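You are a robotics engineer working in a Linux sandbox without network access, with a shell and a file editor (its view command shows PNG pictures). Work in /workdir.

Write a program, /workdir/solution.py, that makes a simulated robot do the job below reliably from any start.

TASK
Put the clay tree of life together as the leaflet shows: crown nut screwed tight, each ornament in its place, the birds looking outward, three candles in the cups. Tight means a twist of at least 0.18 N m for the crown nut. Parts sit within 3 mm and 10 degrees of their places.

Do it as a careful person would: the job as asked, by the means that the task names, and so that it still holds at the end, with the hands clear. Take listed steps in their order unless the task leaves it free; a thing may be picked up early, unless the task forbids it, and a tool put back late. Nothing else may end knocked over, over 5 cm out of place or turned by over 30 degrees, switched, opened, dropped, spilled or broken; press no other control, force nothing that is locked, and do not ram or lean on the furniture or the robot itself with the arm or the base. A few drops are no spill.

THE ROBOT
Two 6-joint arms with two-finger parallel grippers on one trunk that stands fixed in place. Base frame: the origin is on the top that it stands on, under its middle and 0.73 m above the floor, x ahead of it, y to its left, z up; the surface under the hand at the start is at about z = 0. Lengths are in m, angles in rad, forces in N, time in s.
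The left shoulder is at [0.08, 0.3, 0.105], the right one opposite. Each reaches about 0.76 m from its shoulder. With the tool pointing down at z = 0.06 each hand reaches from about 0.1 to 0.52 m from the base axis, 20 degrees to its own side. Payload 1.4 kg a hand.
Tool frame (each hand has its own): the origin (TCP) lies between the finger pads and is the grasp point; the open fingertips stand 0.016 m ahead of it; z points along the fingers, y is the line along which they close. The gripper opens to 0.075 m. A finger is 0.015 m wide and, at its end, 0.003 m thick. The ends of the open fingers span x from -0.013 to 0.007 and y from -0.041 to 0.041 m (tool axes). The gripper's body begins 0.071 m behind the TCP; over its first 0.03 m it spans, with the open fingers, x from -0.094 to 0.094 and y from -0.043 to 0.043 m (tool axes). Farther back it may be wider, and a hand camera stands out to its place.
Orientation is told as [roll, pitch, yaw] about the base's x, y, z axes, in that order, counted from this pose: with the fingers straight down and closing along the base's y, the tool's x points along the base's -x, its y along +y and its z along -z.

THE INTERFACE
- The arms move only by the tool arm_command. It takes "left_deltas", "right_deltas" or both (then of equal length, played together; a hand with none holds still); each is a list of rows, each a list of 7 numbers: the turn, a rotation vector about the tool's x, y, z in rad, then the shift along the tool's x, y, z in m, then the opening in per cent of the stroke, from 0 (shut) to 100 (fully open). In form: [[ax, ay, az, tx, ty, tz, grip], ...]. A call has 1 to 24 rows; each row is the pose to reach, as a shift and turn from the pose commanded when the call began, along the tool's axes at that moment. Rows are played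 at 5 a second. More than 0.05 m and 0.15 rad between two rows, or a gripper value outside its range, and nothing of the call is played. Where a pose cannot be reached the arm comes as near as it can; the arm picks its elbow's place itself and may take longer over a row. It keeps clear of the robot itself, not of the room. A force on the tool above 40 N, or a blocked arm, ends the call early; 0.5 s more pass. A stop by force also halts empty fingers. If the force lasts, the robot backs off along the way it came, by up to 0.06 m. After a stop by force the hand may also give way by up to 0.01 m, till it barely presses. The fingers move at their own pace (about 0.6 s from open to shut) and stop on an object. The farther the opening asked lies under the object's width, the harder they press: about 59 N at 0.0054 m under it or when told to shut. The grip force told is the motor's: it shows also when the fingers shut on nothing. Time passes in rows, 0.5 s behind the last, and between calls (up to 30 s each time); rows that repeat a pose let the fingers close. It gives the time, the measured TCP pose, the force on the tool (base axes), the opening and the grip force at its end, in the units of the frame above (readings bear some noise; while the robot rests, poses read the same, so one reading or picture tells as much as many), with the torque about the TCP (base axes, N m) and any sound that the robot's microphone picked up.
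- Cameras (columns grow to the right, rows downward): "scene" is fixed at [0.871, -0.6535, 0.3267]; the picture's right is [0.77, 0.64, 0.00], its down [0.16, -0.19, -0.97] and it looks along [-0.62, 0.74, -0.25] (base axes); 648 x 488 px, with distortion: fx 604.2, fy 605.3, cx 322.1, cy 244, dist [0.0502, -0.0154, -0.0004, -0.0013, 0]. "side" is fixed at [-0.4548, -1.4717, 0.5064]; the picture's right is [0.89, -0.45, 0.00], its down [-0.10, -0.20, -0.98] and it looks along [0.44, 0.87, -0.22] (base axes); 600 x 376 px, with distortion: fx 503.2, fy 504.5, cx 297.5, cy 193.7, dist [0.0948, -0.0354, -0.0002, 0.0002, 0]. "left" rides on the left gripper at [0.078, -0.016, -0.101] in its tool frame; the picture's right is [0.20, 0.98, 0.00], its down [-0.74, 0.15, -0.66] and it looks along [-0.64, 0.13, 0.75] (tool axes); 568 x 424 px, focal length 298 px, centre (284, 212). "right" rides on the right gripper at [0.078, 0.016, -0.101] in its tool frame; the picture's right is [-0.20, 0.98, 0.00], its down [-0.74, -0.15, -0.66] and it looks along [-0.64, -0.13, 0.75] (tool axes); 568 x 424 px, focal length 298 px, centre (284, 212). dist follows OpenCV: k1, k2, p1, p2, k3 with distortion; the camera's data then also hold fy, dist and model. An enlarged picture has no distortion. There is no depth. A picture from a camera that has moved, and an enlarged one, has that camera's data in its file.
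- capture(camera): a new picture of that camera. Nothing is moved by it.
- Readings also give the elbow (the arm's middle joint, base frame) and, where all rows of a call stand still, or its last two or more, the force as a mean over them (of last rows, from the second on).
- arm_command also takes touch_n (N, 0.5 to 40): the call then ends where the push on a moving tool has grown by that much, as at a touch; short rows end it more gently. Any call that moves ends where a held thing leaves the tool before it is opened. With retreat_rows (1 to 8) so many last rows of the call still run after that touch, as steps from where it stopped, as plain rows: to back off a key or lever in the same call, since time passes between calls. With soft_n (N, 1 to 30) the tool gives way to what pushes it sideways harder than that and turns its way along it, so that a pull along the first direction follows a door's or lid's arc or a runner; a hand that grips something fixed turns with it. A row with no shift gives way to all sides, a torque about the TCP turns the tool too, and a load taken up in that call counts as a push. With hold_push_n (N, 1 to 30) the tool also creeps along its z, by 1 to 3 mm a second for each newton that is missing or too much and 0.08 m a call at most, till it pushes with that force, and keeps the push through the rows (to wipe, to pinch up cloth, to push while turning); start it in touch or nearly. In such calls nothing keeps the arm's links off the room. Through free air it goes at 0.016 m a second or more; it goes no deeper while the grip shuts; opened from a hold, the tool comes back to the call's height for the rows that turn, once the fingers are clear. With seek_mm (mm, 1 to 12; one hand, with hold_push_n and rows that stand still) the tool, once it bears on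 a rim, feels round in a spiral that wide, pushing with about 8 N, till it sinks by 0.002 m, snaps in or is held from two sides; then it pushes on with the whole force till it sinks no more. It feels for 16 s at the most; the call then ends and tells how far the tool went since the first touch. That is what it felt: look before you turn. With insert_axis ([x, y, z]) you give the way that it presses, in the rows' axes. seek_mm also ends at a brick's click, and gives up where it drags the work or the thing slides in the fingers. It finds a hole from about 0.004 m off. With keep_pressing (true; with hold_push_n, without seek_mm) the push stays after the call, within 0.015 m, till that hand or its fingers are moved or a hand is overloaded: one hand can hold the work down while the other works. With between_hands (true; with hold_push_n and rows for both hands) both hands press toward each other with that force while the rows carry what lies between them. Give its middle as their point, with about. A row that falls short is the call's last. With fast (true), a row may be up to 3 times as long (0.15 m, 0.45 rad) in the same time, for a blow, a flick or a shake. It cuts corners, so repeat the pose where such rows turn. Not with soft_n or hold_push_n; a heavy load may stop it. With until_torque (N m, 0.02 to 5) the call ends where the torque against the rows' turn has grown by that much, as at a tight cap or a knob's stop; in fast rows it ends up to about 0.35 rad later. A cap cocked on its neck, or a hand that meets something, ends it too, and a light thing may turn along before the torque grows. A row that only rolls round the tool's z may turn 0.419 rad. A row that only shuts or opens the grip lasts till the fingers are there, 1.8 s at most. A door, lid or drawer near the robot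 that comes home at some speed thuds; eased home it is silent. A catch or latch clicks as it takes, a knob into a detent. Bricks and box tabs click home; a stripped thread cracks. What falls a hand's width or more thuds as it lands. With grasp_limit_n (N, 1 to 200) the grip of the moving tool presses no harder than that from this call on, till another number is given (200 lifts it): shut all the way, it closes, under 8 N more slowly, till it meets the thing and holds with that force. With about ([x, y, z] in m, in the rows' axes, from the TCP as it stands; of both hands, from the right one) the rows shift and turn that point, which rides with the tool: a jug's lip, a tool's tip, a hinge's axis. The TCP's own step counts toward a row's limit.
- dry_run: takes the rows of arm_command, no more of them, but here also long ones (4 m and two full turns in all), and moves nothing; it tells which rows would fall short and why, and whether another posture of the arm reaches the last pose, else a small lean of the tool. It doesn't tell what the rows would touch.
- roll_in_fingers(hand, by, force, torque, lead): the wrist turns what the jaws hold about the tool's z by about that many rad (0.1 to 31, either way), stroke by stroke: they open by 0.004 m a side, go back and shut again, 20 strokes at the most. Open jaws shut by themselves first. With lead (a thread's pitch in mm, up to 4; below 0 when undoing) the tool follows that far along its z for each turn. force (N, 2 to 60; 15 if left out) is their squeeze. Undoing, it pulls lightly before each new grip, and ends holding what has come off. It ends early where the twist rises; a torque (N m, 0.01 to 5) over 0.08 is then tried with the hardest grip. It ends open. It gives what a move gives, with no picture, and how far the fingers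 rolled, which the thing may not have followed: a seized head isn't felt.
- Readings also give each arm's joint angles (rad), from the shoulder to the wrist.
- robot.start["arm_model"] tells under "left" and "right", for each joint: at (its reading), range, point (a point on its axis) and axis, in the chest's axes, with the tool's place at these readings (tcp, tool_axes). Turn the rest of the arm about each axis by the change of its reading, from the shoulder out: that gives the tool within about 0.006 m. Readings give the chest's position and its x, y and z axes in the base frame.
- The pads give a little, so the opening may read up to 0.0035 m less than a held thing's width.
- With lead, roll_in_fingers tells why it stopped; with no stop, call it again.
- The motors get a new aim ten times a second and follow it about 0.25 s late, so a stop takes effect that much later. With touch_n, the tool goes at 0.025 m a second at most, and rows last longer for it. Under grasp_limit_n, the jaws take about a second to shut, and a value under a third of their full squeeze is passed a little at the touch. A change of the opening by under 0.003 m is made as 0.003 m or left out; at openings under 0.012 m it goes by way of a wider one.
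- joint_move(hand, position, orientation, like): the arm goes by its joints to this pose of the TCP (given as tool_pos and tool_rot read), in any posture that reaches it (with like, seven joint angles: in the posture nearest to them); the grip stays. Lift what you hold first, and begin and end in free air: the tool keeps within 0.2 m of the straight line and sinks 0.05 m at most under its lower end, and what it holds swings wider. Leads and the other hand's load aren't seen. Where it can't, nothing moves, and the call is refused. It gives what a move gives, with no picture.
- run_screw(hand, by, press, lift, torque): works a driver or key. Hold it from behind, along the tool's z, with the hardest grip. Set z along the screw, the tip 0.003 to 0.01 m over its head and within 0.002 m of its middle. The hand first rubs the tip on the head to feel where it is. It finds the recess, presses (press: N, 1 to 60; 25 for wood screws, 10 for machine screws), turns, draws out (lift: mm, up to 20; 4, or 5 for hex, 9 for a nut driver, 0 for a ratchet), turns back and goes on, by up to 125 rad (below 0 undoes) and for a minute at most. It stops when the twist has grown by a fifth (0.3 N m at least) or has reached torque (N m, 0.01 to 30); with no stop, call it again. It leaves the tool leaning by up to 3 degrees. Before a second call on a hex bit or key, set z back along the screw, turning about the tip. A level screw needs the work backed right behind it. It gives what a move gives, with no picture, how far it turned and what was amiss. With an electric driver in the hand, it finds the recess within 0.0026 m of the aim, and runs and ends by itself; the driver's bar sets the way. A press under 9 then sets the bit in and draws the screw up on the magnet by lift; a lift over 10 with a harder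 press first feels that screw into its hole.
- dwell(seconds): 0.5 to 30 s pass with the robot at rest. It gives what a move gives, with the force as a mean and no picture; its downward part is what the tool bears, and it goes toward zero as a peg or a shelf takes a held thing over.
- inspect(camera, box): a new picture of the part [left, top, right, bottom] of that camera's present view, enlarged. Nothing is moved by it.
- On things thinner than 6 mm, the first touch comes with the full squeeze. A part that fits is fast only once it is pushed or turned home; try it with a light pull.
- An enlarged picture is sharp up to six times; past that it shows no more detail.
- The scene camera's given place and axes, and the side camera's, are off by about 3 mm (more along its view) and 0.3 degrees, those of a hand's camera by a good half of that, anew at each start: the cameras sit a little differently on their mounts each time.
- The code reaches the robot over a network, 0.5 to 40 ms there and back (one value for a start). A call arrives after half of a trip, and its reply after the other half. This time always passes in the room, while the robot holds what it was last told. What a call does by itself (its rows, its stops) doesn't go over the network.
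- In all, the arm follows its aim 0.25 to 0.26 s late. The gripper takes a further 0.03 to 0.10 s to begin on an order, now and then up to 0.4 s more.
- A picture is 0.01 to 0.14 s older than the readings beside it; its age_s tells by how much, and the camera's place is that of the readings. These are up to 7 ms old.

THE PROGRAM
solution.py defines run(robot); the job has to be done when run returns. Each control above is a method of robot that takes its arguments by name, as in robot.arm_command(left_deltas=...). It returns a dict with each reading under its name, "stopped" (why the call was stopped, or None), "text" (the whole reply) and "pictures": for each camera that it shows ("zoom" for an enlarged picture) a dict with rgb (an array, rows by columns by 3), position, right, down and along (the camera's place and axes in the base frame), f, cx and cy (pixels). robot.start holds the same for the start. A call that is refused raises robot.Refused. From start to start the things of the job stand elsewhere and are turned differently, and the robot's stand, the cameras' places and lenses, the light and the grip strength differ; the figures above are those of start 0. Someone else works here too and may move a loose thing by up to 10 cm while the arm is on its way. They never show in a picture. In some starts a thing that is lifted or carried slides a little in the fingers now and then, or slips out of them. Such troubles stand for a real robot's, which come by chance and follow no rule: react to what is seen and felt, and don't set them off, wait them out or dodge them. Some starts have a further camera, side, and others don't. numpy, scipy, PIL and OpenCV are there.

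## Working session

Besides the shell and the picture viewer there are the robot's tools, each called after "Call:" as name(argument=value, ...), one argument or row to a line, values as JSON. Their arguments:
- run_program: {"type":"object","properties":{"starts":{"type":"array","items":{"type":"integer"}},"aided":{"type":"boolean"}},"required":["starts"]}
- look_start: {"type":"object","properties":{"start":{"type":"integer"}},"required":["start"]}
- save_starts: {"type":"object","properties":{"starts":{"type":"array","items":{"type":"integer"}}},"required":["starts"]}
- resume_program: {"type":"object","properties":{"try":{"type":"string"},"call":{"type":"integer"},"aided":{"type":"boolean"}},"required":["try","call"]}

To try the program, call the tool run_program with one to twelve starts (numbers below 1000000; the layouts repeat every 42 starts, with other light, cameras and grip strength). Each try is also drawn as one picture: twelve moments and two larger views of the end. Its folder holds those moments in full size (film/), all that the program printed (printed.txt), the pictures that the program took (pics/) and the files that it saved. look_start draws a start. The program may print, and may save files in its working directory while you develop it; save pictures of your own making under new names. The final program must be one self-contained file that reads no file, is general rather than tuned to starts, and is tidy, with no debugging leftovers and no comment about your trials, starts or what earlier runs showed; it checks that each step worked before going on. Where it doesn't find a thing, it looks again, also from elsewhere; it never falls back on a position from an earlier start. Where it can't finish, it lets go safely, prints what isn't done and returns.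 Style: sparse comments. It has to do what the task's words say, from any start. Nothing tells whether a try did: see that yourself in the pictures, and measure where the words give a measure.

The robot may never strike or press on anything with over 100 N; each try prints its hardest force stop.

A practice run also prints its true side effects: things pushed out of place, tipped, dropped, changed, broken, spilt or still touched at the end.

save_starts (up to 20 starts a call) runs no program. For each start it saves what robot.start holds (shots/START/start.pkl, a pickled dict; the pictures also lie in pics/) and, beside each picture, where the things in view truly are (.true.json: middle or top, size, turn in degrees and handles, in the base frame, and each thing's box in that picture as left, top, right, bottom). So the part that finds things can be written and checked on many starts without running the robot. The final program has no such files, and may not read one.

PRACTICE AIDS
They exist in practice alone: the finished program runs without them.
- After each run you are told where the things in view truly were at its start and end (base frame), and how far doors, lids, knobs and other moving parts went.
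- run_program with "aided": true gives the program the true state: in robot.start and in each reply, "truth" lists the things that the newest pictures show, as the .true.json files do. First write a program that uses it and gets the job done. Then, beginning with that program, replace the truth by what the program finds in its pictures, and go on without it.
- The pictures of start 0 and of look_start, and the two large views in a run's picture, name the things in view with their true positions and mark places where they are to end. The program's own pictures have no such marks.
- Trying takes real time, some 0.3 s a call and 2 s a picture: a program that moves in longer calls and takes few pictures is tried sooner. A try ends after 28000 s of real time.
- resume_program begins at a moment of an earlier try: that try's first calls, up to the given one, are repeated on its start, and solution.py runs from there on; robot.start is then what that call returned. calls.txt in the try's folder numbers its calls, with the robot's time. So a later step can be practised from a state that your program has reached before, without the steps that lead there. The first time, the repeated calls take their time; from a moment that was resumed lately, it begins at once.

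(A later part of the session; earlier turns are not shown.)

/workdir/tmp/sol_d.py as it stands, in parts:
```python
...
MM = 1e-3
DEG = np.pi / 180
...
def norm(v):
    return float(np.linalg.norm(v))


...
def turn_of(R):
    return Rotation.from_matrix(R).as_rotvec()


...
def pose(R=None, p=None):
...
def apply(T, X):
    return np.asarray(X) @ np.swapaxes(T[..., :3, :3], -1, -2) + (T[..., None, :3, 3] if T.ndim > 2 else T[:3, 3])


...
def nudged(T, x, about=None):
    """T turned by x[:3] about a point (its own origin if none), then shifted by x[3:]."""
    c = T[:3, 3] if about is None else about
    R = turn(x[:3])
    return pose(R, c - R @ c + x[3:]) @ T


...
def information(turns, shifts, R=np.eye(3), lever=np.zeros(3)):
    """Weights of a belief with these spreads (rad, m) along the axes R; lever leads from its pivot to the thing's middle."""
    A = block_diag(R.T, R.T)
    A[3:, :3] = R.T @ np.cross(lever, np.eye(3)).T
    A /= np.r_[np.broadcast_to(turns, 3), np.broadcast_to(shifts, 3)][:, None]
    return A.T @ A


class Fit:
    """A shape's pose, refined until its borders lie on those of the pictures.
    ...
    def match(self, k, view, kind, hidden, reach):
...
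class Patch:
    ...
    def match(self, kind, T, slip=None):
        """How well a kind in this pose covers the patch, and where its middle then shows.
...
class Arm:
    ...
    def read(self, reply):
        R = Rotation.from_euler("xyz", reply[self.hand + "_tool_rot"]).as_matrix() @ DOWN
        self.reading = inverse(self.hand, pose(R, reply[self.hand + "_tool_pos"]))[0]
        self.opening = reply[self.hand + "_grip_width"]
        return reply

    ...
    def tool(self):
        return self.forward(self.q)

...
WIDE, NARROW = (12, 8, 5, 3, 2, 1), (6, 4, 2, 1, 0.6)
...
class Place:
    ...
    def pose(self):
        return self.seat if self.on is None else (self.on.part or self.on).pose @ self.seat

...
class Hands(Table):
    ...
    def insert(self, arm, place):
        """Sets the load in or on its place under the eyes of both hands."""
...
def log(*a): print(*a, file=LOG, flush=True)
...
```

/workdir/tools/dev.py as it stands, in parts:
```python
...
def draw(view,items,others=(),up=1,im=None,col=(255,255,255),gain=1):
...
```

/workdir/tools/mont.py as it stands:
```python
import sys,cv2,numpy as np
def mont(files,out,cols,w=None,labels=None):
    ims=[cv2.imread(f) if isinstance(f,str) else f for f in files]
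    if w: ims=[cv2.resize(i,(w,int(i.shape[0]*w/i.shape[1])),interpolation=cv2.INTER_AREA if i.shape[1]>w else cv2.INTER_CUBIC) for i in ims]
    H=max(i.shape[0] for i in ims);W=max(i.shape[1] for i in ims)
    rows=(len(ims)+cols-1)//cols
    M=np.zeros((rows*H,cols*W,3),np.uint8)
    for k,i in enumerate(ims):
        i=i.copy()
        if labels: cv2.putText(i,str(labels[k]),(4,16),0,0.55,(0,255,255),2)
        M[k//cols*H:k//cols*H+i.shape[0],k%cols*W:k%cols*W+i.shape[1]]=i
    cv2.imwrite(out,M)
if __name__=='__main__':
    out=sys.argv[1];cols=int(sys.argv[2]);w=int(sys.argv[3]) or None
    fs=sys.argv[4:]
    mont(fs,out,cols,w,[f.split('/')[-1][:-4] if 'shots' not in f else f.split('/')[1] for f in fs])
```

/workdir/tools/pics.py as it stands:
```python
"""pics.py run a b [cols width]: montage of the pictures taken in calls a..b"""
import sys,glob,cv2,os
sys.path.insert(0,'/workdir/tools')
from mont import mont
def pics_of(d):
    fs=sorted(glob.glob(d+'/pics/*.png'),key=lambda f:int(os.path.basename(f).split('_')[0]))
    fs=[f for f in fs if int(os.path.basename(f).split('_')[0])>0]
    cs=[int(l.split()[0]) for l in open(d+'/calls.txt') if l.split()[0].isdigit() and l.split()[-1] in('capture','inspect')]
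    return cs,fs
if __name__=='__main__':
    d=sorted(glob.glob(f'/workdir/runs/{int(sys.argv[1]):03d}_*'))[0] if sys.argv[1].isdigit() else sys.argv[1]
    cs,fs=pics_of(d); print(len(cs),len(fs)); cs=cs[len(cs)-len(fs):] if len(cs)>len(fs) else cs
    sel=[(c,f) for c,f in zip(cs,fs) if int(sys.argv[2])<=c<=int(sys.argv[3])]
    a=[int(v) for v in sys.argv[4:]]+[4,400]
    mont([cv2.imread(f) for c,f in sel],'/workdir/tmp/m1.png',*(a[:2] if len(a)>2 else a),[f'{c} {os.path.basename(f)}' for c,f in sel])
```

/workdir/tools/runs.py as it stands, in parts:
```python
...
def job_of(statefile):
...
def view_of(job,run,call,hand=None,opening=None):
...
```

View /workdir/tmp/m1.png

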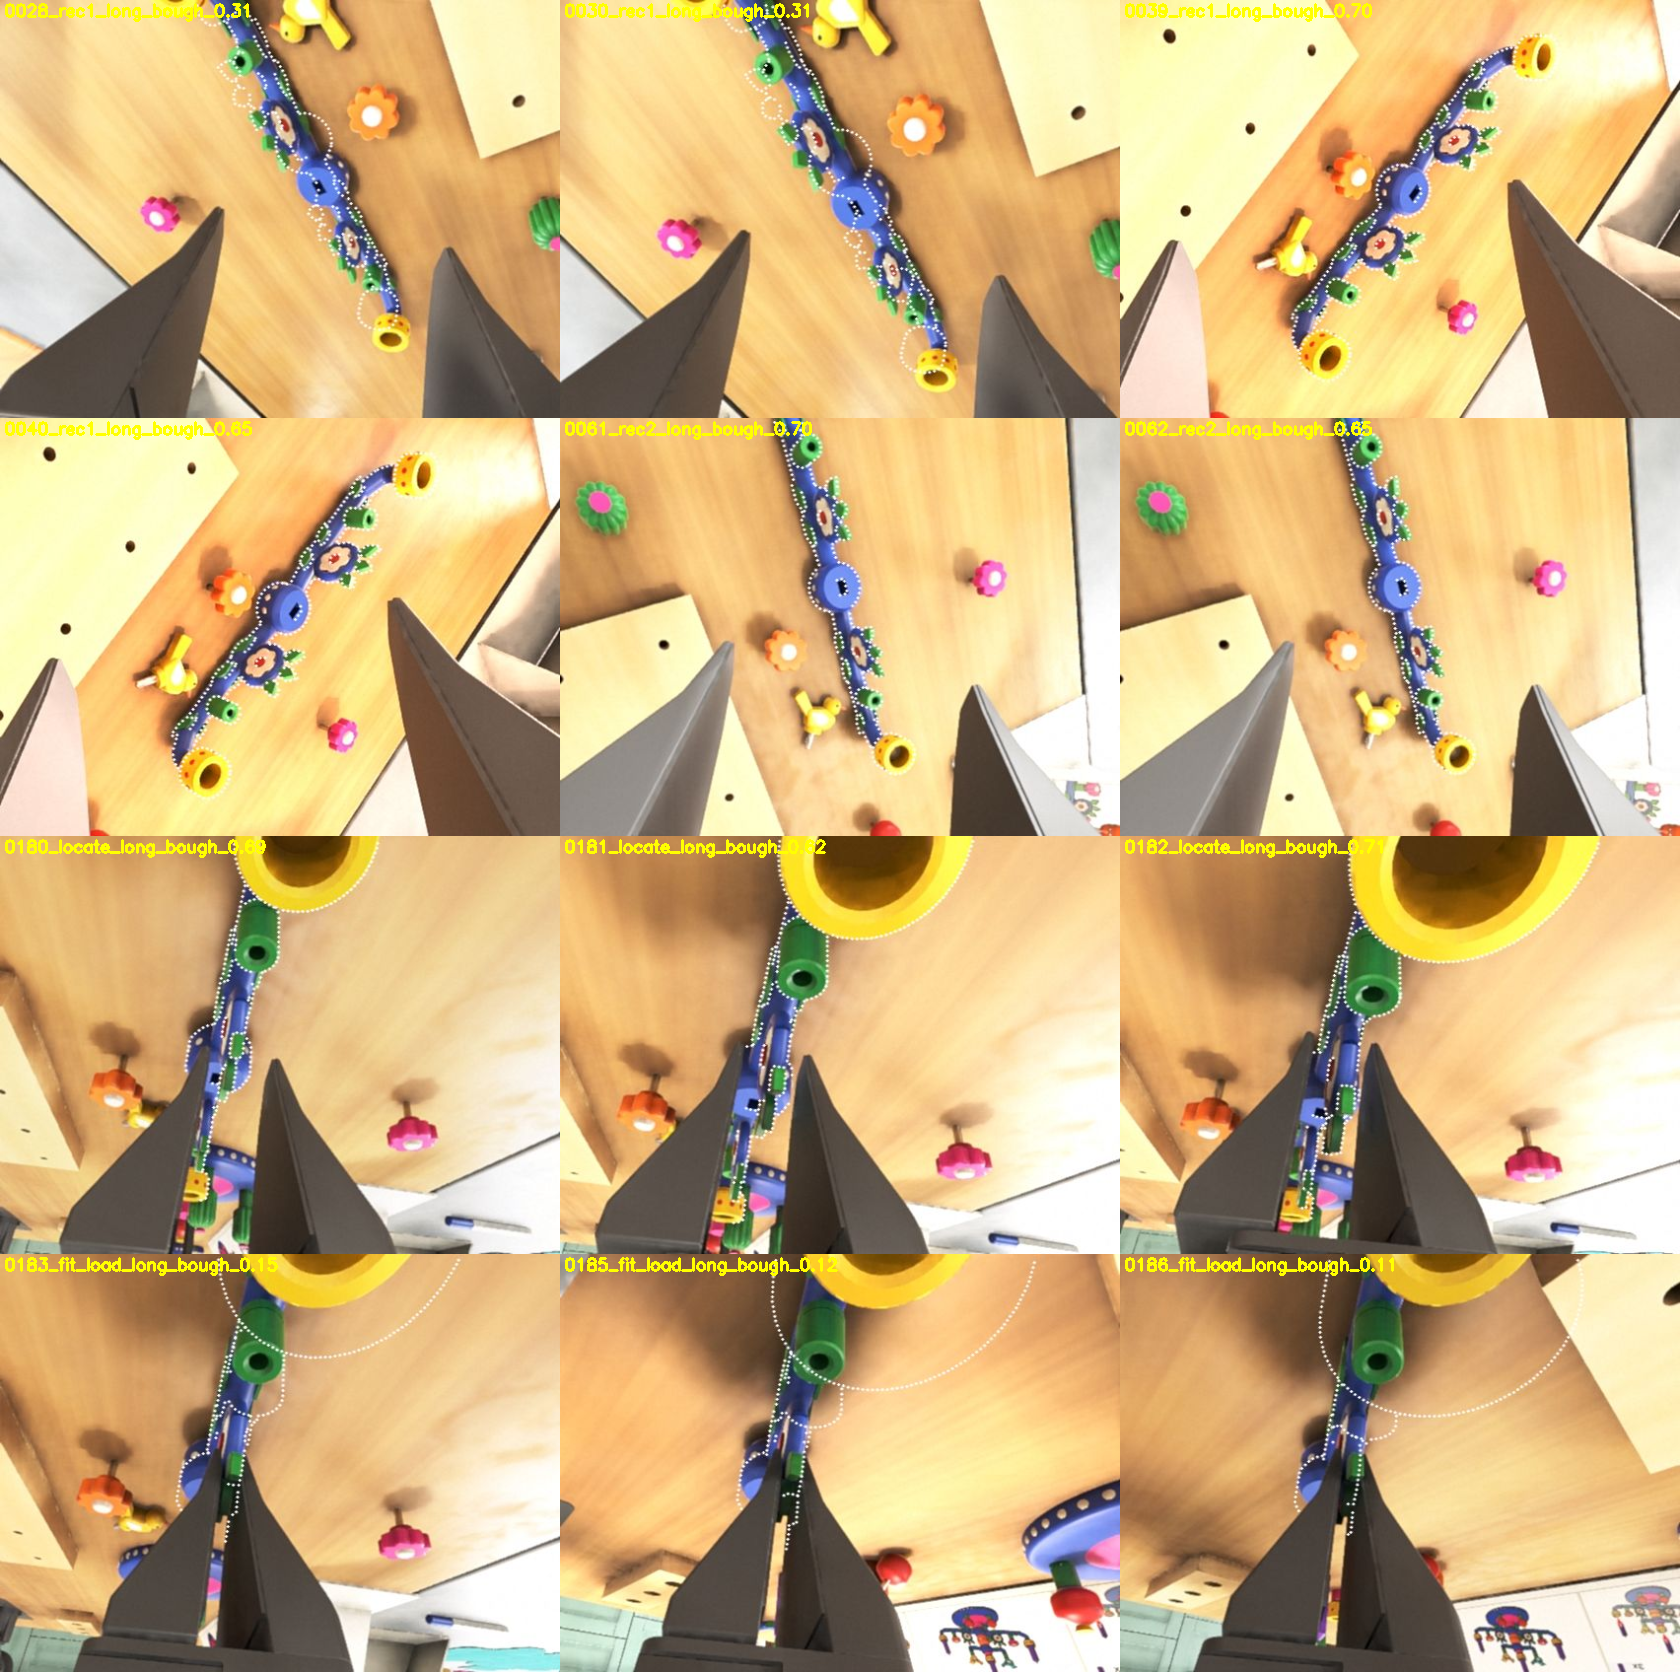

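```bash
cd /workdir; cat > tmp/t2.py <<'EOF'
exec(open('tools/dev.py').read()); exec(open('tools/runs.py').read())
import time
job=job_of('runs/028_start76/state_0483_recover_long_bough.pkl')
a=job.arms[0]; held=a.held.copy()
ims=[]
for call in (483,493):
    v=view_of(job,'runs/028_start76',call,0,0.0066); tool=a.tool; thing=a.load
    thing.pose=tool@held
    res=[]; t0=time.time()
    for ang in range(-40,41,10):
      for dx,dz in ((0,0),(8,0),(-8,0),(0,8),(0,-8)):
        T=tool@nudged(held,np.array([0,ang*DEG,0,dx*MM,0,dz*MM]),np.zeros(3))
        belief = information([0.05, 0.12, 0.05], [0.003, 0.002, 0.003], tool[:3, :3], apply(T,thing.kind.centre) - tool[:3, 3])
        f=Fit([v],thing.kind,T,belief,[],WIDE[1:])
        D=inv(tool)@f.pose@inv(held)
        res.append((f.score,ang,dx,dz,turn_of(D[:3,:3])/DEG,D[:3,3]*1e3,f.pose))
    print(time.time()-t0)
    res.sort(key=lambda r:-r[0])
    for r in res[:12]: print(round(r[0],2),r[1:6])
    ims.append(draw(v,[(thing.kind.shape,res[0][6])]))
cv2.imwrite('tmp/m1.png',np.hstack(ims))
EOF
python tmp/t2.py
```

```text
2.608131170272827
0.68 (0, 8, 0, array([-0.79,  0.47, -0.39]), array([ 7.25,  0.14, 15.3 ]))
0.44 (-10, 0, 8, array([-1.15, -2.28, -0.27]), array([ 5.42,  0.21, 11.89]))
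0.36 (-10, 8, 0, array([-1.77, -5.69, -0.19]), array([ 8.17, -0.62,  7.8 ]))
0.35 (-20, 0, 8, array([-1.65, -6.99,  0.19]), array([ 6.52, -0.11, 11.49]))
0.34 (-20, 8, 0, array([-2.27, -9.8 ,  0.13]), array([ 9.09, -1.31,  2.44]))
0.33 (-10, 0, 0, array([-1.39, -6.96, -0.25]), array([ 2.87, -0.24,  4.35]))
0.28 (-20, -8, 0, array([ -2.82, -10.53,   1.7 ]), array([ 0.85, -1.86,  0.49]))
0.28 (-20, 0, 0, array([ -2.12, -21.37,   1.57]), array([ 6.23, -1.37,  2.13]))
0.27 (-30, 0, 8, array([ -1.57, -18.99,   1.46]), array([ 4.83, -0.73,  7.29]))
0.27 (-20, 0, -8, array([ -2.44, -15.47,   1.58]), array([-0.88, -2.88, -8.62]))
0.26 (-10, 0, -8, array([ -3.06, -13.84,   1.77]), array([-0.2 , -2.72, -6.38]))
0.26 (-30, 0, 0, array([ -2.29, -26.54,   2.19]), array([ 6.05, -1.66,  0.4 ]))
2.6081581115722656
0.65 (0, 8, 0, array([-0.47,  0.54, -0.44]), array([ 7.29,  0.15, 15.39]))
0.41 (-10, 0, 8, array([-0.29, -3.67, -0.5 ]), array([ 4.42,  0.11, 10.41]))
0.35 (-10, 8, 0, array([-1.64, -8.27,  0.3 ]), array([ 8.9 , -1.26,  3.66]))
0.35 (-20, 8, 0, array([-2.02, -9.78,  0.51]), array([ 9.26, -1.58,  1.79]))
0.29 (-20, 0, 8, array([ -0.54, -11.59,   0.69]), array([ 5.32, -0.45, 10.53]))
0.29 (-20, -8, 0, array([ -1.82, -10.38,   1.25]), array([ 0.9 , -1.73,  0.61]))
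0.28 (-30, 8, 0, array([ -2.07, -21.28,   1.48]), array([ 7.89, -1.99, -1.89]))
0.27 (-30, 0, 8, array([ -0.7 , -18.78,   1.16]), array([ 4.16, -0.5 ,  8.73]))
0.27 (-10, 0, -8, array([ -0.87, -12.33,  -0.19]), array([ 0.36, -1.04, -4.2 ]))
0.27 (-20, 0, -8, array([ -1.93, -15.77,   1.49]), array([-1.17, -2.67, -8.31]))
0.26 (-10, 0, 0, array([-0.09, -9.86, -1.2 ]), array([ 1.41,  0.14, -0.07]))
0.24 (-20, 0, 0, array([ -1.52, -20.01,   1.51]), array([ 6.3 , -1.46,  2.45]))
```

View /workdir/tmp/m1.png

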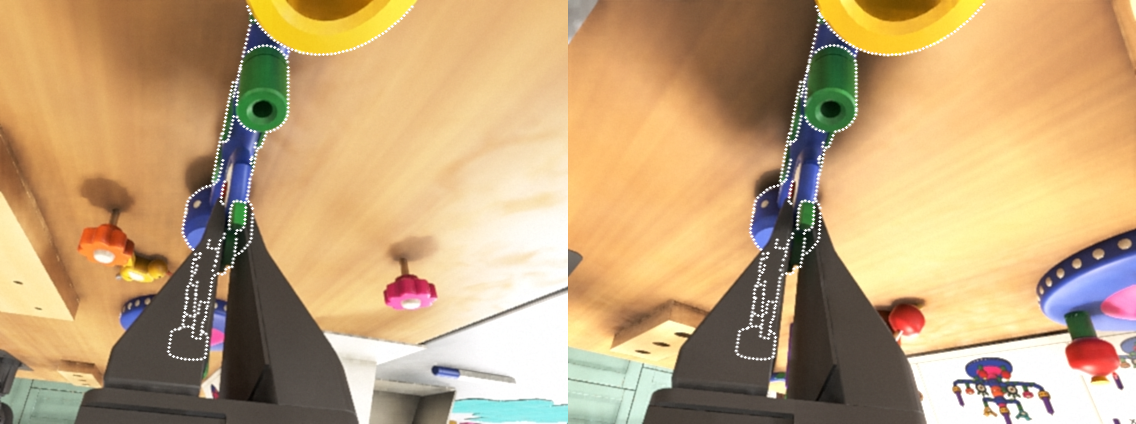

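```bash
cd /workdir; python - <<'EOF'
import re,glob,numpy as np,collections
S=collections.defaultdict(list)
for f in sorted(glob.glob('runs/02[2-8]*/log.txt')):
    for l in open(f):
        m=re.match(r'\s+(fit_load|locate|sits) (.*?) (\d) ([\d.]+) deg \[(.*?)\] mm \[(.*?)\]',l)
        if m:
            mm=np.array(m[6].split(),float); dg=np.array(m[5].split(),float)
            S[m[1],m[2]].append(float(m[4]))
            if m[1]=='fit_load' and (np.linalg.norm(mm)>3.5 or float(m[4])<0.4 or np.linalg.norm(dg)>5): print(f[5:18],l.strip())
for k in sorted(S): print(k,len(S[k]),np.percentile(S[k],[0,10,50,90]).round(2))
EOF
grep -h "left the" runs/*/log.txt | head
```

```text
024_start35/l fit_load pomegranate 2 0.46 deg [ 3.6  3.6 -0. ] mm [-0.4  1.  -0.8] d78 c140
024_start35/l fit_load pomegranate 2 0.38 deg [-1.7 -1.9 -0. ] mm [ 0.4  1.1 -0.2] d84 c153
024_start35/l fit_load bead 1 0.62 deg [0.7 5.6 0. ] mm [ 3.3  0.  -3.2] d156 c333
024_start35/l fit_load bead 2 0.59 deg [ 3.6 -4.2 -0. ] mm [-2.6 -4.5  4.8] d157 c337
024_start35/l fit_load crown nut 1 0.58 deg [1.6 1.9 0. ] mm [ 2.8 -3.5 -0.8] d180 c389
024_start35/l fit_load crown nut 2 0.71 deg [-0.1 -0.2 -0. ] mm [-3.4  1.9  1.5] d181 c393
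026_start35/l fit_load candle 1 0.77 deg [-1.1  0.1 -0. ] mm [0.5 0.3 3.8] d148 c718
027_start75/l fit_load pomegranate 2 0.39 deg [-2.1 -1.6  0. ] mm [-0.9 -0.8 -0.4] d82 c201
027_start75/l fit_load pomegranate 1 0.37 deg [-0.6 -0.9  3. ] mm [ 1.6 -1.  -0.6] d89 c218
027_start75/l fit_load pomegranate 2 0.59 deg [-1.5 -0.   0. ] mm [ 2.7  2.3 -1.4] d95 c244
027_start75/l fit_load cactus 1 0.5 deg [-5.6  1.5  6.7] mm [3.2 0.7 1.3] d118 c302
027_start75/l fit_load cactus 1 0.31 deg [ 1.1 -0.6 -0.4] mm [0.5 0.1 1.1] d124 c330
027_start75/l fit_load cactus 1 0.29 deg [ 0.9  0.1 -2. ] mm [ 0.5 -0.1  0.8] d126 c343
027_start75/l fit_load cactus 1 0.53 deg [-0.2  0.3 -6.5] mm [-0.2 -0.5  0.7] d135 c382
027_start75/l fit_load orange flower 1 0.37 deg [1.7 2.2 0. ] mm [ 2.8 -0.5 -1. ] d176 c494
027_start75/l fit_load bead 1 0.61 deg [ 1.5  5.2 -0. ] mm [ 4.8 -1.7 -4.3] d197 c544
027_start75/l fit_load bead 2 0.7 deg [-6.  -2.4 -0. ] mm [-1.8  6.   4.4] d198 c548
027_start75/l fit_load crown nut 2 0.38 deg [-0.4 -0.4  0. ] mm [ 2.  -0.7 -1.1] d227 c616
027_start75/l fit_load candle 2 0.78 deg [-0.5 -0.8  0. ] mm [ 0.6 -0.9 -4.2] d393 c969
028_start66/l fit_load pink flower 1 0.33 deg [-0.8 -0.3 -0. ] mm [ 0.5  3.1 -0.1] d152 c354
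028_start66/l fit_load pink flower 1 0.38 deg [ 2.6 -0.8 -0.5] mm [ 1.1  1.4 -4.6] d160 c382
028_start66/l fit_load pink flower 2 0.62 deg [ 3.6  0.8 -0. ] mm [-0.5  6.2 -0. ] d161 c387
028_start66/l fit_load orange flower 1 0.38 deg [ 1.4 -1.1  0. ] mm [-0.6 -0.8  0.9] d176 c422
028_start66/l fit_load bead 1 0.62 deg [0.2 5.6 0. ] mm [ 4.9 -0.3 -3.9] d190 c455
028_start66/l fit_load bead 2 0.52 deg [ 4.1 -3.3  0. ] mm [-3.  -6.6  3.7] d191 c459
028_start66/l fit_load crown nut 2 0.64 deg [ 3.6 -3.7 -0. ] mm [-6.2 -4.7  3.5] d215 c523
028_start66/l fit_load crown nut 2 0.33 deg [-3.2  0.4 -0. ] mm [-0.2 -1.5 -0.1] d217 c526
028_start66/l fit_load crown nut 2 0.36 deg [-2.  -1.2  0. ] mm [ 0.9 -0.4  0.7] d222 c534
028_start66/l fit_load teal bird 2 0.39 deg [ 0.5  0.8 -0.7] mm [-0.6  0.4 -0.3] d373 c820
028_start66/l fit_load candle 2 0.82 deg [-1.  -1.6 -0. ] mm [-2.5 -3.1  1.1] d438 c967
028_start66/l fit_load candle 2 0.73 deg [ 1.2 -0.1 -0. ] mm [-1.9 -4.  -0.4] d452 c1004
028_start76/l fit_load cactus 1 0.61 deg [0.9 0.3 3. ] mm [-1.8  1.7  2.5] d161 c426
028_start76/l fit_load cactus 2 0.39 deg [-0.1 -0.7 -0. ] mm [ 1.1 -0.6  1.1] d176 c466
028_start76/l fit_load long bough 1 0.15 deg [ 1.9 -1.1  0.7] mm [-0.2  2.7 -5.9] d183 c483
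028_start76/l fit_load long bough 1 0.12 deg [4.  2.5 1.1] mm [-0.5  2.1 -6.7] d185 c493
028_start76/l fit_load long bough 1 0.11 deg [5.3 2.9 1. ] mm [-0.4  0.3 -5.6] d186 c528
('fit_load', 'bead') 13 [0.44 0.47 0.55 0.62]
('fit_load', 'cactus') 41 [0.29 0.48 0.6  0.7 ]
('fit_load', 'candle') 41 [0.68 0.73 0.78 0.85]
('fit_load', 'crown nut') 13 [0.33 0.36 0.58 0.71]
('fit_load', 'foot') 6 [0.65 0.66 0.78 0.82]
('fit_load', 'long bough') 15 [0.11 0.13 0.58 0.73]
('fit_load', 'orange flower') 15 [0.37 0.42 0.69 0.76]
('fit_load', 'pink flower') 15 [0.33 0.39 0.55 0.74]
('fit_load', 'pomegranate') 42 [0.37 0.41 0.54 0.74]
('fit_load', 'short bough') 12 [0.44 0.47 0.67 0.76]
('fit_load', 'teal bird') 37 [0.39 0.51 0.56 0.62]
('fit_load', 'yellow bird') 12 [0.44 0.46 0.63 0.68]
('locate', 'bead') 7 [0.74 0.75 0.78 0.9 ]
('locate', 'cactus') 34 [0.   0.51 0.74 0.84]
('locate', 'candle') 21 [0.75 0.79 0.86 0.89]
('locate', 'crown nut') 30 [0.   0.38 0.63 0.82]
('locate', 'foot') 11 [0.64 0.71 0.75 0.82]
('locate', 'long bough') 13 [0.62 0.63 0.68 0.72]
('locate', 'orange flower') 9 [0.48 0.59 0.72 0.81]
('locate', 'pink flower') 11 [0.   0.36 0.75 0.81]
('locate', 'pomegranate') 30 [0.   0.61 0.72 0.84]
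('locate', 'short bough') 7 [0.57 0.64 0.72 0.76]
('locate', 'teal bird') 13 [0.51 0.56 0.63 0.77]
('locate', 'yellow bird') 18 [0.44 0.54 0.71 0.78]
('sits', 'bead') 6 [0.63 0.66 0.7  0.79]
('sits', 'cactus') 18 [0.   0.22 0.52 0.7 ]
('sits', 'candle') 19 [0.   0.67 0.81 0.83]
('sits', 'crown nut') 13 [0.02 0.04 0.7  0.84]
('sits', 'long bough') 7 [0.66 0.67 0.69 0.78]
('sits', 'orange flower') 8 [0.32 0.36 0.58 0.85]
('sits', 'pink flower') 6 [0.65 0.67 0.75 0.82]
('sits', 'pomegranate') 14 [0.53 0.64 0.73 0.84]
('sits', 'short bough') 6 [0.62 0.62 0.68 0.72]
('sits', 'teal bird') 9 [0.57 0.58 0.62 0.73]
('sits', 'yellow bird') 11 [0.15 0.52 0.7  0.73]
```

```bash
cd /workdir; sed -n 176,229p runs/028_start76/log.txt | cut -c1-200; sed -n 306,333p runs/028_start76/log.txt | cut -c1-200; python - <<'EOF'
import sys; sys.path.insert(0,'tools')
from mont import mont
import glob,cv2,numpy as np
fs=sorted(glob.glob('runs/028_start76/d0*locate_pomegranate*')+glob.glob('runs/028_start76/d0*locate_cactus*'))
print(fs)
EOF
```

```text
FILL front right pomegranate [call 221 t 310 real 334]
  carry pomegranate [ 112.6 -106.1   21.5] tilt 147 left cost 7.47 w 30.0 in part 104 on table 45 -> free spot [ 178.2 -139.6   15.6] [call 221 t 310 real 349]
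       locate pomegranate 1 0.67 deg [-3.1  0.2 -0.8] mm [-1.   2.9 -2.4] d100 c224
       locate pomegranate 2 0.53 deg [-2.   0.1 -0.5] mm [ 0.3 -1.3  0.3] d101 c227
   !! STOP 229 stopped in row 4 (left hand): the force on the tool changed by as much as was asked; the commanded pose now lies on the row's line, as far along as the tool got
  !! TROUBLE Trouble the arm was stopped ['carry', 'take', '__enter__', 'hand_at', 'follow_up'] [call 229 t 335 real 364]
RECOVER front right pomegranate [call 231 t 337 real 366]
    find_foot [call 235 t 344 real 373]
      disc 0.73 [376.  32.   0.]
      disc 0.87 [368.  40.   0.]
       spot_foot foot 1 0.71 deg [-0. -0. -0.] mm [-0.1  0.1  0.1] d102 c240
FILL front right pomegranate [call 240 t 350 real 380]
  carry cactus [359.1 -16.2  27.1] tilt 0 left cost 8.89 w 24.5 in part 30 on table 30 -> free spot [ 245.  -172.1   15. ] [call 240 t 350 real 385]
       locate cactus 1 0.04 deg [-0.1  0.1 -0. ] mm [9.3 1.9 0.2] d103 c243
  !! TROUBLE Trouble the cactus is not where it was ['carry', 'take', '__enter__', 'hand_at', 'locate'] [call 243 t 364 real 393]
RECOVER front right pomegranate [call 243 t 364 real 393]
    find_foot [call 248 t 374 real 399]
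      disc 0.95 [376.  32.   0.]
       spot_foot foot 1 0.69 deg [-0. -0. -0.] mm [ 0.  0. -0.] d104 c251
    search [call 251 t 378 real 403]
      105 rec1 cactus 0.23 [347.9 -72.8  12.8] tilt 89 low 0.2
      106 rec1 cactus 0.82 [353.2 -86.6  12.3] tilt 91 low -0.5
      107 rec2 cactus 0.63 [351.6 -83.6  15.4] tilt 89 low 2.9
      108 rec2 cactus 0.82 [352.5 -84.2  11.9] tilt 91 low -1.0
   searched: missing [] unsure [] [call 269 t 397 real 425]
FILL front right pomegranate [call 269 t 397 real 425]
  carry pomegranate [ 111.9 -104.5   19.4] tilt 151 right cost 7.83 w 30.0 in part 122 on table 30 -> free spot [181.8 -72.8   4.9] [call 269 t 397 real 439]
       locate pomegranate 1 0.65 deg [0.1 1.3 0.6] mm [ 1.1 -1.6 -1.4] d109 c272
       locate pomegranate 2 0.69 deg [0.7 1.1 0.7] mm [-0.4  0.5 -1.5] d110 c274
   !! STOP 276 stopped in row 4 (right hand): the force on the tool changed by as much as was asked; the commanded pose now lies on the row's line, as far along as the tool got
  !! TROUBLE Trouble the arm was stopped ['carry', 'take', '__enter__', 'hand_at', 'follow_up'] [call 276 t 422 real 457]
RECOVER front right pomegranate [call 278 t 425 real 458]
    find_foot [call 282 t 432 real 463]
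      disc 0.91 [368.  40.   0.]
       spot_foot foot 1 0.71 deg [-0. -0. -0.] mm [-0.  -0.  -0.1] d111 c285
FILL front right pomegranate [call 285 t 436 real 469]
  carry pomegranate [ 112.6 -105.6   16.5] tilt 152 right cost 10.41 w 28.0 in part 120 on table 32 -> free spot [151.3 -57.9  15.6] [call 285 t 436 real 479]
       locate pomegranate 1 0.66 deg [-0.4  0.1 -0.1] mm [-0.4 -0.5  0.5] d112 c288
       locate pomegranate 2 0.7 deg [ 0.4 -0.1  0. ] mm [ 0.1  0.9 -0.4] d113 c290
       locate pomegranate 2 0.65 deg [-0.1 -0.4 -0.2] mm [ 0.4 -0.   0.6] d114 c292
    pinch 28.0 -> 26.6 22.5
    bear 25.0 off [ 1.6  2.3 -2.4] tilt 0.7 F [0.0, 1.1, -1.5] w 26.6
       fit_load pomegranate 1 0.53 deg [ 0.2 -0.2 -0. ] mm [-0.2  0.2  0.3] d115 c295
    set_down [call 295 t 461 real 497]
       fit_load pomegranate 1 0.42 deg [ 0.5 -0.8 -0.3] mm [ 0.7 -0.2 -0.2] d116 c297
    bear 7.0 off [-0.4 -1.  -0.8] tilt 0.1 F [-0.3, -0.7, -0.2] w 26.6
    search [call 303 t 472 real 509]
      117 rec1 pomegranate 0.80 [158.2 -38.1  13.2] tilt 69 low -0.0
      118 rec1 pomegranate 0.33 [318.5 -54.3  21.3] tilt 144 low 0.1
      119 rec1 pomegranate 0.13 [289.6 -48.3  22.1] tilt 8 low 0.1
      120 rec1 pomegranate 0.74 [326.4 -60.8  12.8] tilt 64 low 0.0
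      121 rec2 pomegranate 0.80 [157.9 -37.7  13.6] tilt 69 low 0.4
   searched: missing [] unsure [] [call 312 t 480 real 519]
FILL front right pomegranate [call 312 t 480 real 519]
FILL back right cactus [call 389 t 557 real 616]
  carry cactus [352.5 -84.2  12.8] tilt 91 left cost 6.96 w 42.0 in part 83 on table 18 -> free spot [ 173.4 -208.3   13.3] [call 389 t 557 real 624]
       locate cactus 1 0.67 deg [-0.8 -0.2 -0.1] mm [-1.2 -2.1 -1.7] d154 c393
       locate cactus 2 0.58 deg [-1.5 -0.3  1.1] mm [ 4.7  1.  -2.7] d155 c396
       locate cactus 2 0.51 deg [-2.2 -0.6  0.6] mm [ 1.2 -0.6 -2. ] d156 c399
   !! STOP 402 stopped in row 1 (left hand): the force on the tool passed its limit at 40 N (the readings are from after the stop); the commanded pose is now the measured one
  !! TROUBLE Trouble the fingers did not close as they should ['fill', 'carry', 'take', 'pinch', 'pinch'] [call 402 t 587 real 654]
    pinch 42.0 -> 52.2 0.0
RECOVER back right cactus [call 404 t 590 real 657]
    find_foot [call 409 t 600 real 665]
      disc 0.83 [376.  80.   0.]
      disc 0.81 [384.  80.   0.]
       spot_foot foot 1 0.72 deg [-0.  -0.1 -0. ] mm [-0.1  0.   0.2] d157 c414
FILL back right cactus [call 414 t 605 real 672]
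  carry cactus [357.2 -85.8   6.4] tilt 96 left cost 6.98 w 40.0 in part 95 on table 15 -> free spot [122.5  -5.6  13.3] [call 414 t 605 real 678]
       locate cactus 1 0.51 deg [ 3.3  0.7 -1.7] mm [2.3 1.8 4.6] d158 c416
       locate cactus 2 0.53 deg [ 0.3  0.  -0.7] mm [1.  0.2 1.6] d159 c419
       locate cactus 2 0.53 deg [0. 0. 1.] mm [-0.1  0.2 -0.6] d160 c423
    pinch 40.0 -> 34.3 21.1
    bear 25.0 off [ 1.  -1.2  1.2] tilt 0.3 F [-1.7, 2.7, -0.4] w 34.3
       fit_load cactus 1 0.61 deg [0.9 0.3 3. ] mm [-1.8  1.7  2.5] d161 c426
    set_down [call 426 t 624 real 694]
       fit_load cactus 1 0.66 deg [ 0.2  1.5 -1.6] mm [-0.   1.1  0.6] d162 c428
    bear 7.0 off [-0.6  1.8  0.4] tilt 0.5 F [-0.6, 0.7, 1.5] w 34.3
    search [call 432 t 635 real 707]
      163 rec1 cactus 0.90 [149.2 -10.9  12.7] tilt 90 low 0.2
      164 rec2 cactus 0.89 [149.4 -10.7  12.5] tilt 90 low -0.1
   searched: missing [] unsure [] [call 438 t 641 real 714]
['runs/028_start76/d0084_locate_pomegranate_0.00.jpg', 'runs/028_start76/d0088_locate_pomegranate_0.90.jpg', 'runs/028_start76/d0089_locate_pomegranate_0.84.jpg', 'runs/028_start76/d0090_locate_pomegranate_0.68.jpg', 'runs/028_start76/d0100_locate_pomegranate_0.67.jpg', 'runs/028_start76/d0101_locate_pomegranate_0.53.jpg', 'runs/028_start76/d0103_locate_cactus_0.04.jpg', 'runs/028_start76/d0109_locate_pomegranate_0.65.jpg', 'runs/028_start76/d0110_locate_pomegranate_0.69.jpg', 'runs/028_start76/d0112_locate_pomegranate_0.66.jpg', 'runs/028_start76/d0113_locate_pomegranate_0.70.jpg', 'runs/028_start76/d0114_locate_pomegranate_0.65.jpg', 'runs/028_start76/d0122_locate_pomegranate_0.79.jpg', 'runs/028_start76/d0123_locate_pomegranate_0.74.jpg', 'runs/028_start76/d0124_locate_pomegranate_0.62.jpg', 'runs/028_start76/d0140_locate_cactus_0.87.jpg',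 'runs/028_start76/d0141_locate_cactus_0.77.jpg', 'runs/028_start76/d0142_locate_cactus_0.75.jpg', 'runs/028_start76/d0154_locate_cactus_0.67.jpg', 'runs/028_start76/d0155_locate_cactus_0.58.jpg', 'runs/028_start76/d0156_locate_cactus_0.51.jpg', 'runs/028_start76/d0158_locate_cactus_0.51.jpg', 'runs/028_start76/d0159_locate_cactus_0.53.jpg', 'runs/028_start76/d0160_locate_cactus_0.53.jpg', 'runs/028_start76/d0165_locate_cactus_0.77.jpg', 'runs/028_start76/d0166_locate_cactus_0.62.jpg', 'runs/028_start76/d0167_locate_cactus_0.60.jpg']
```

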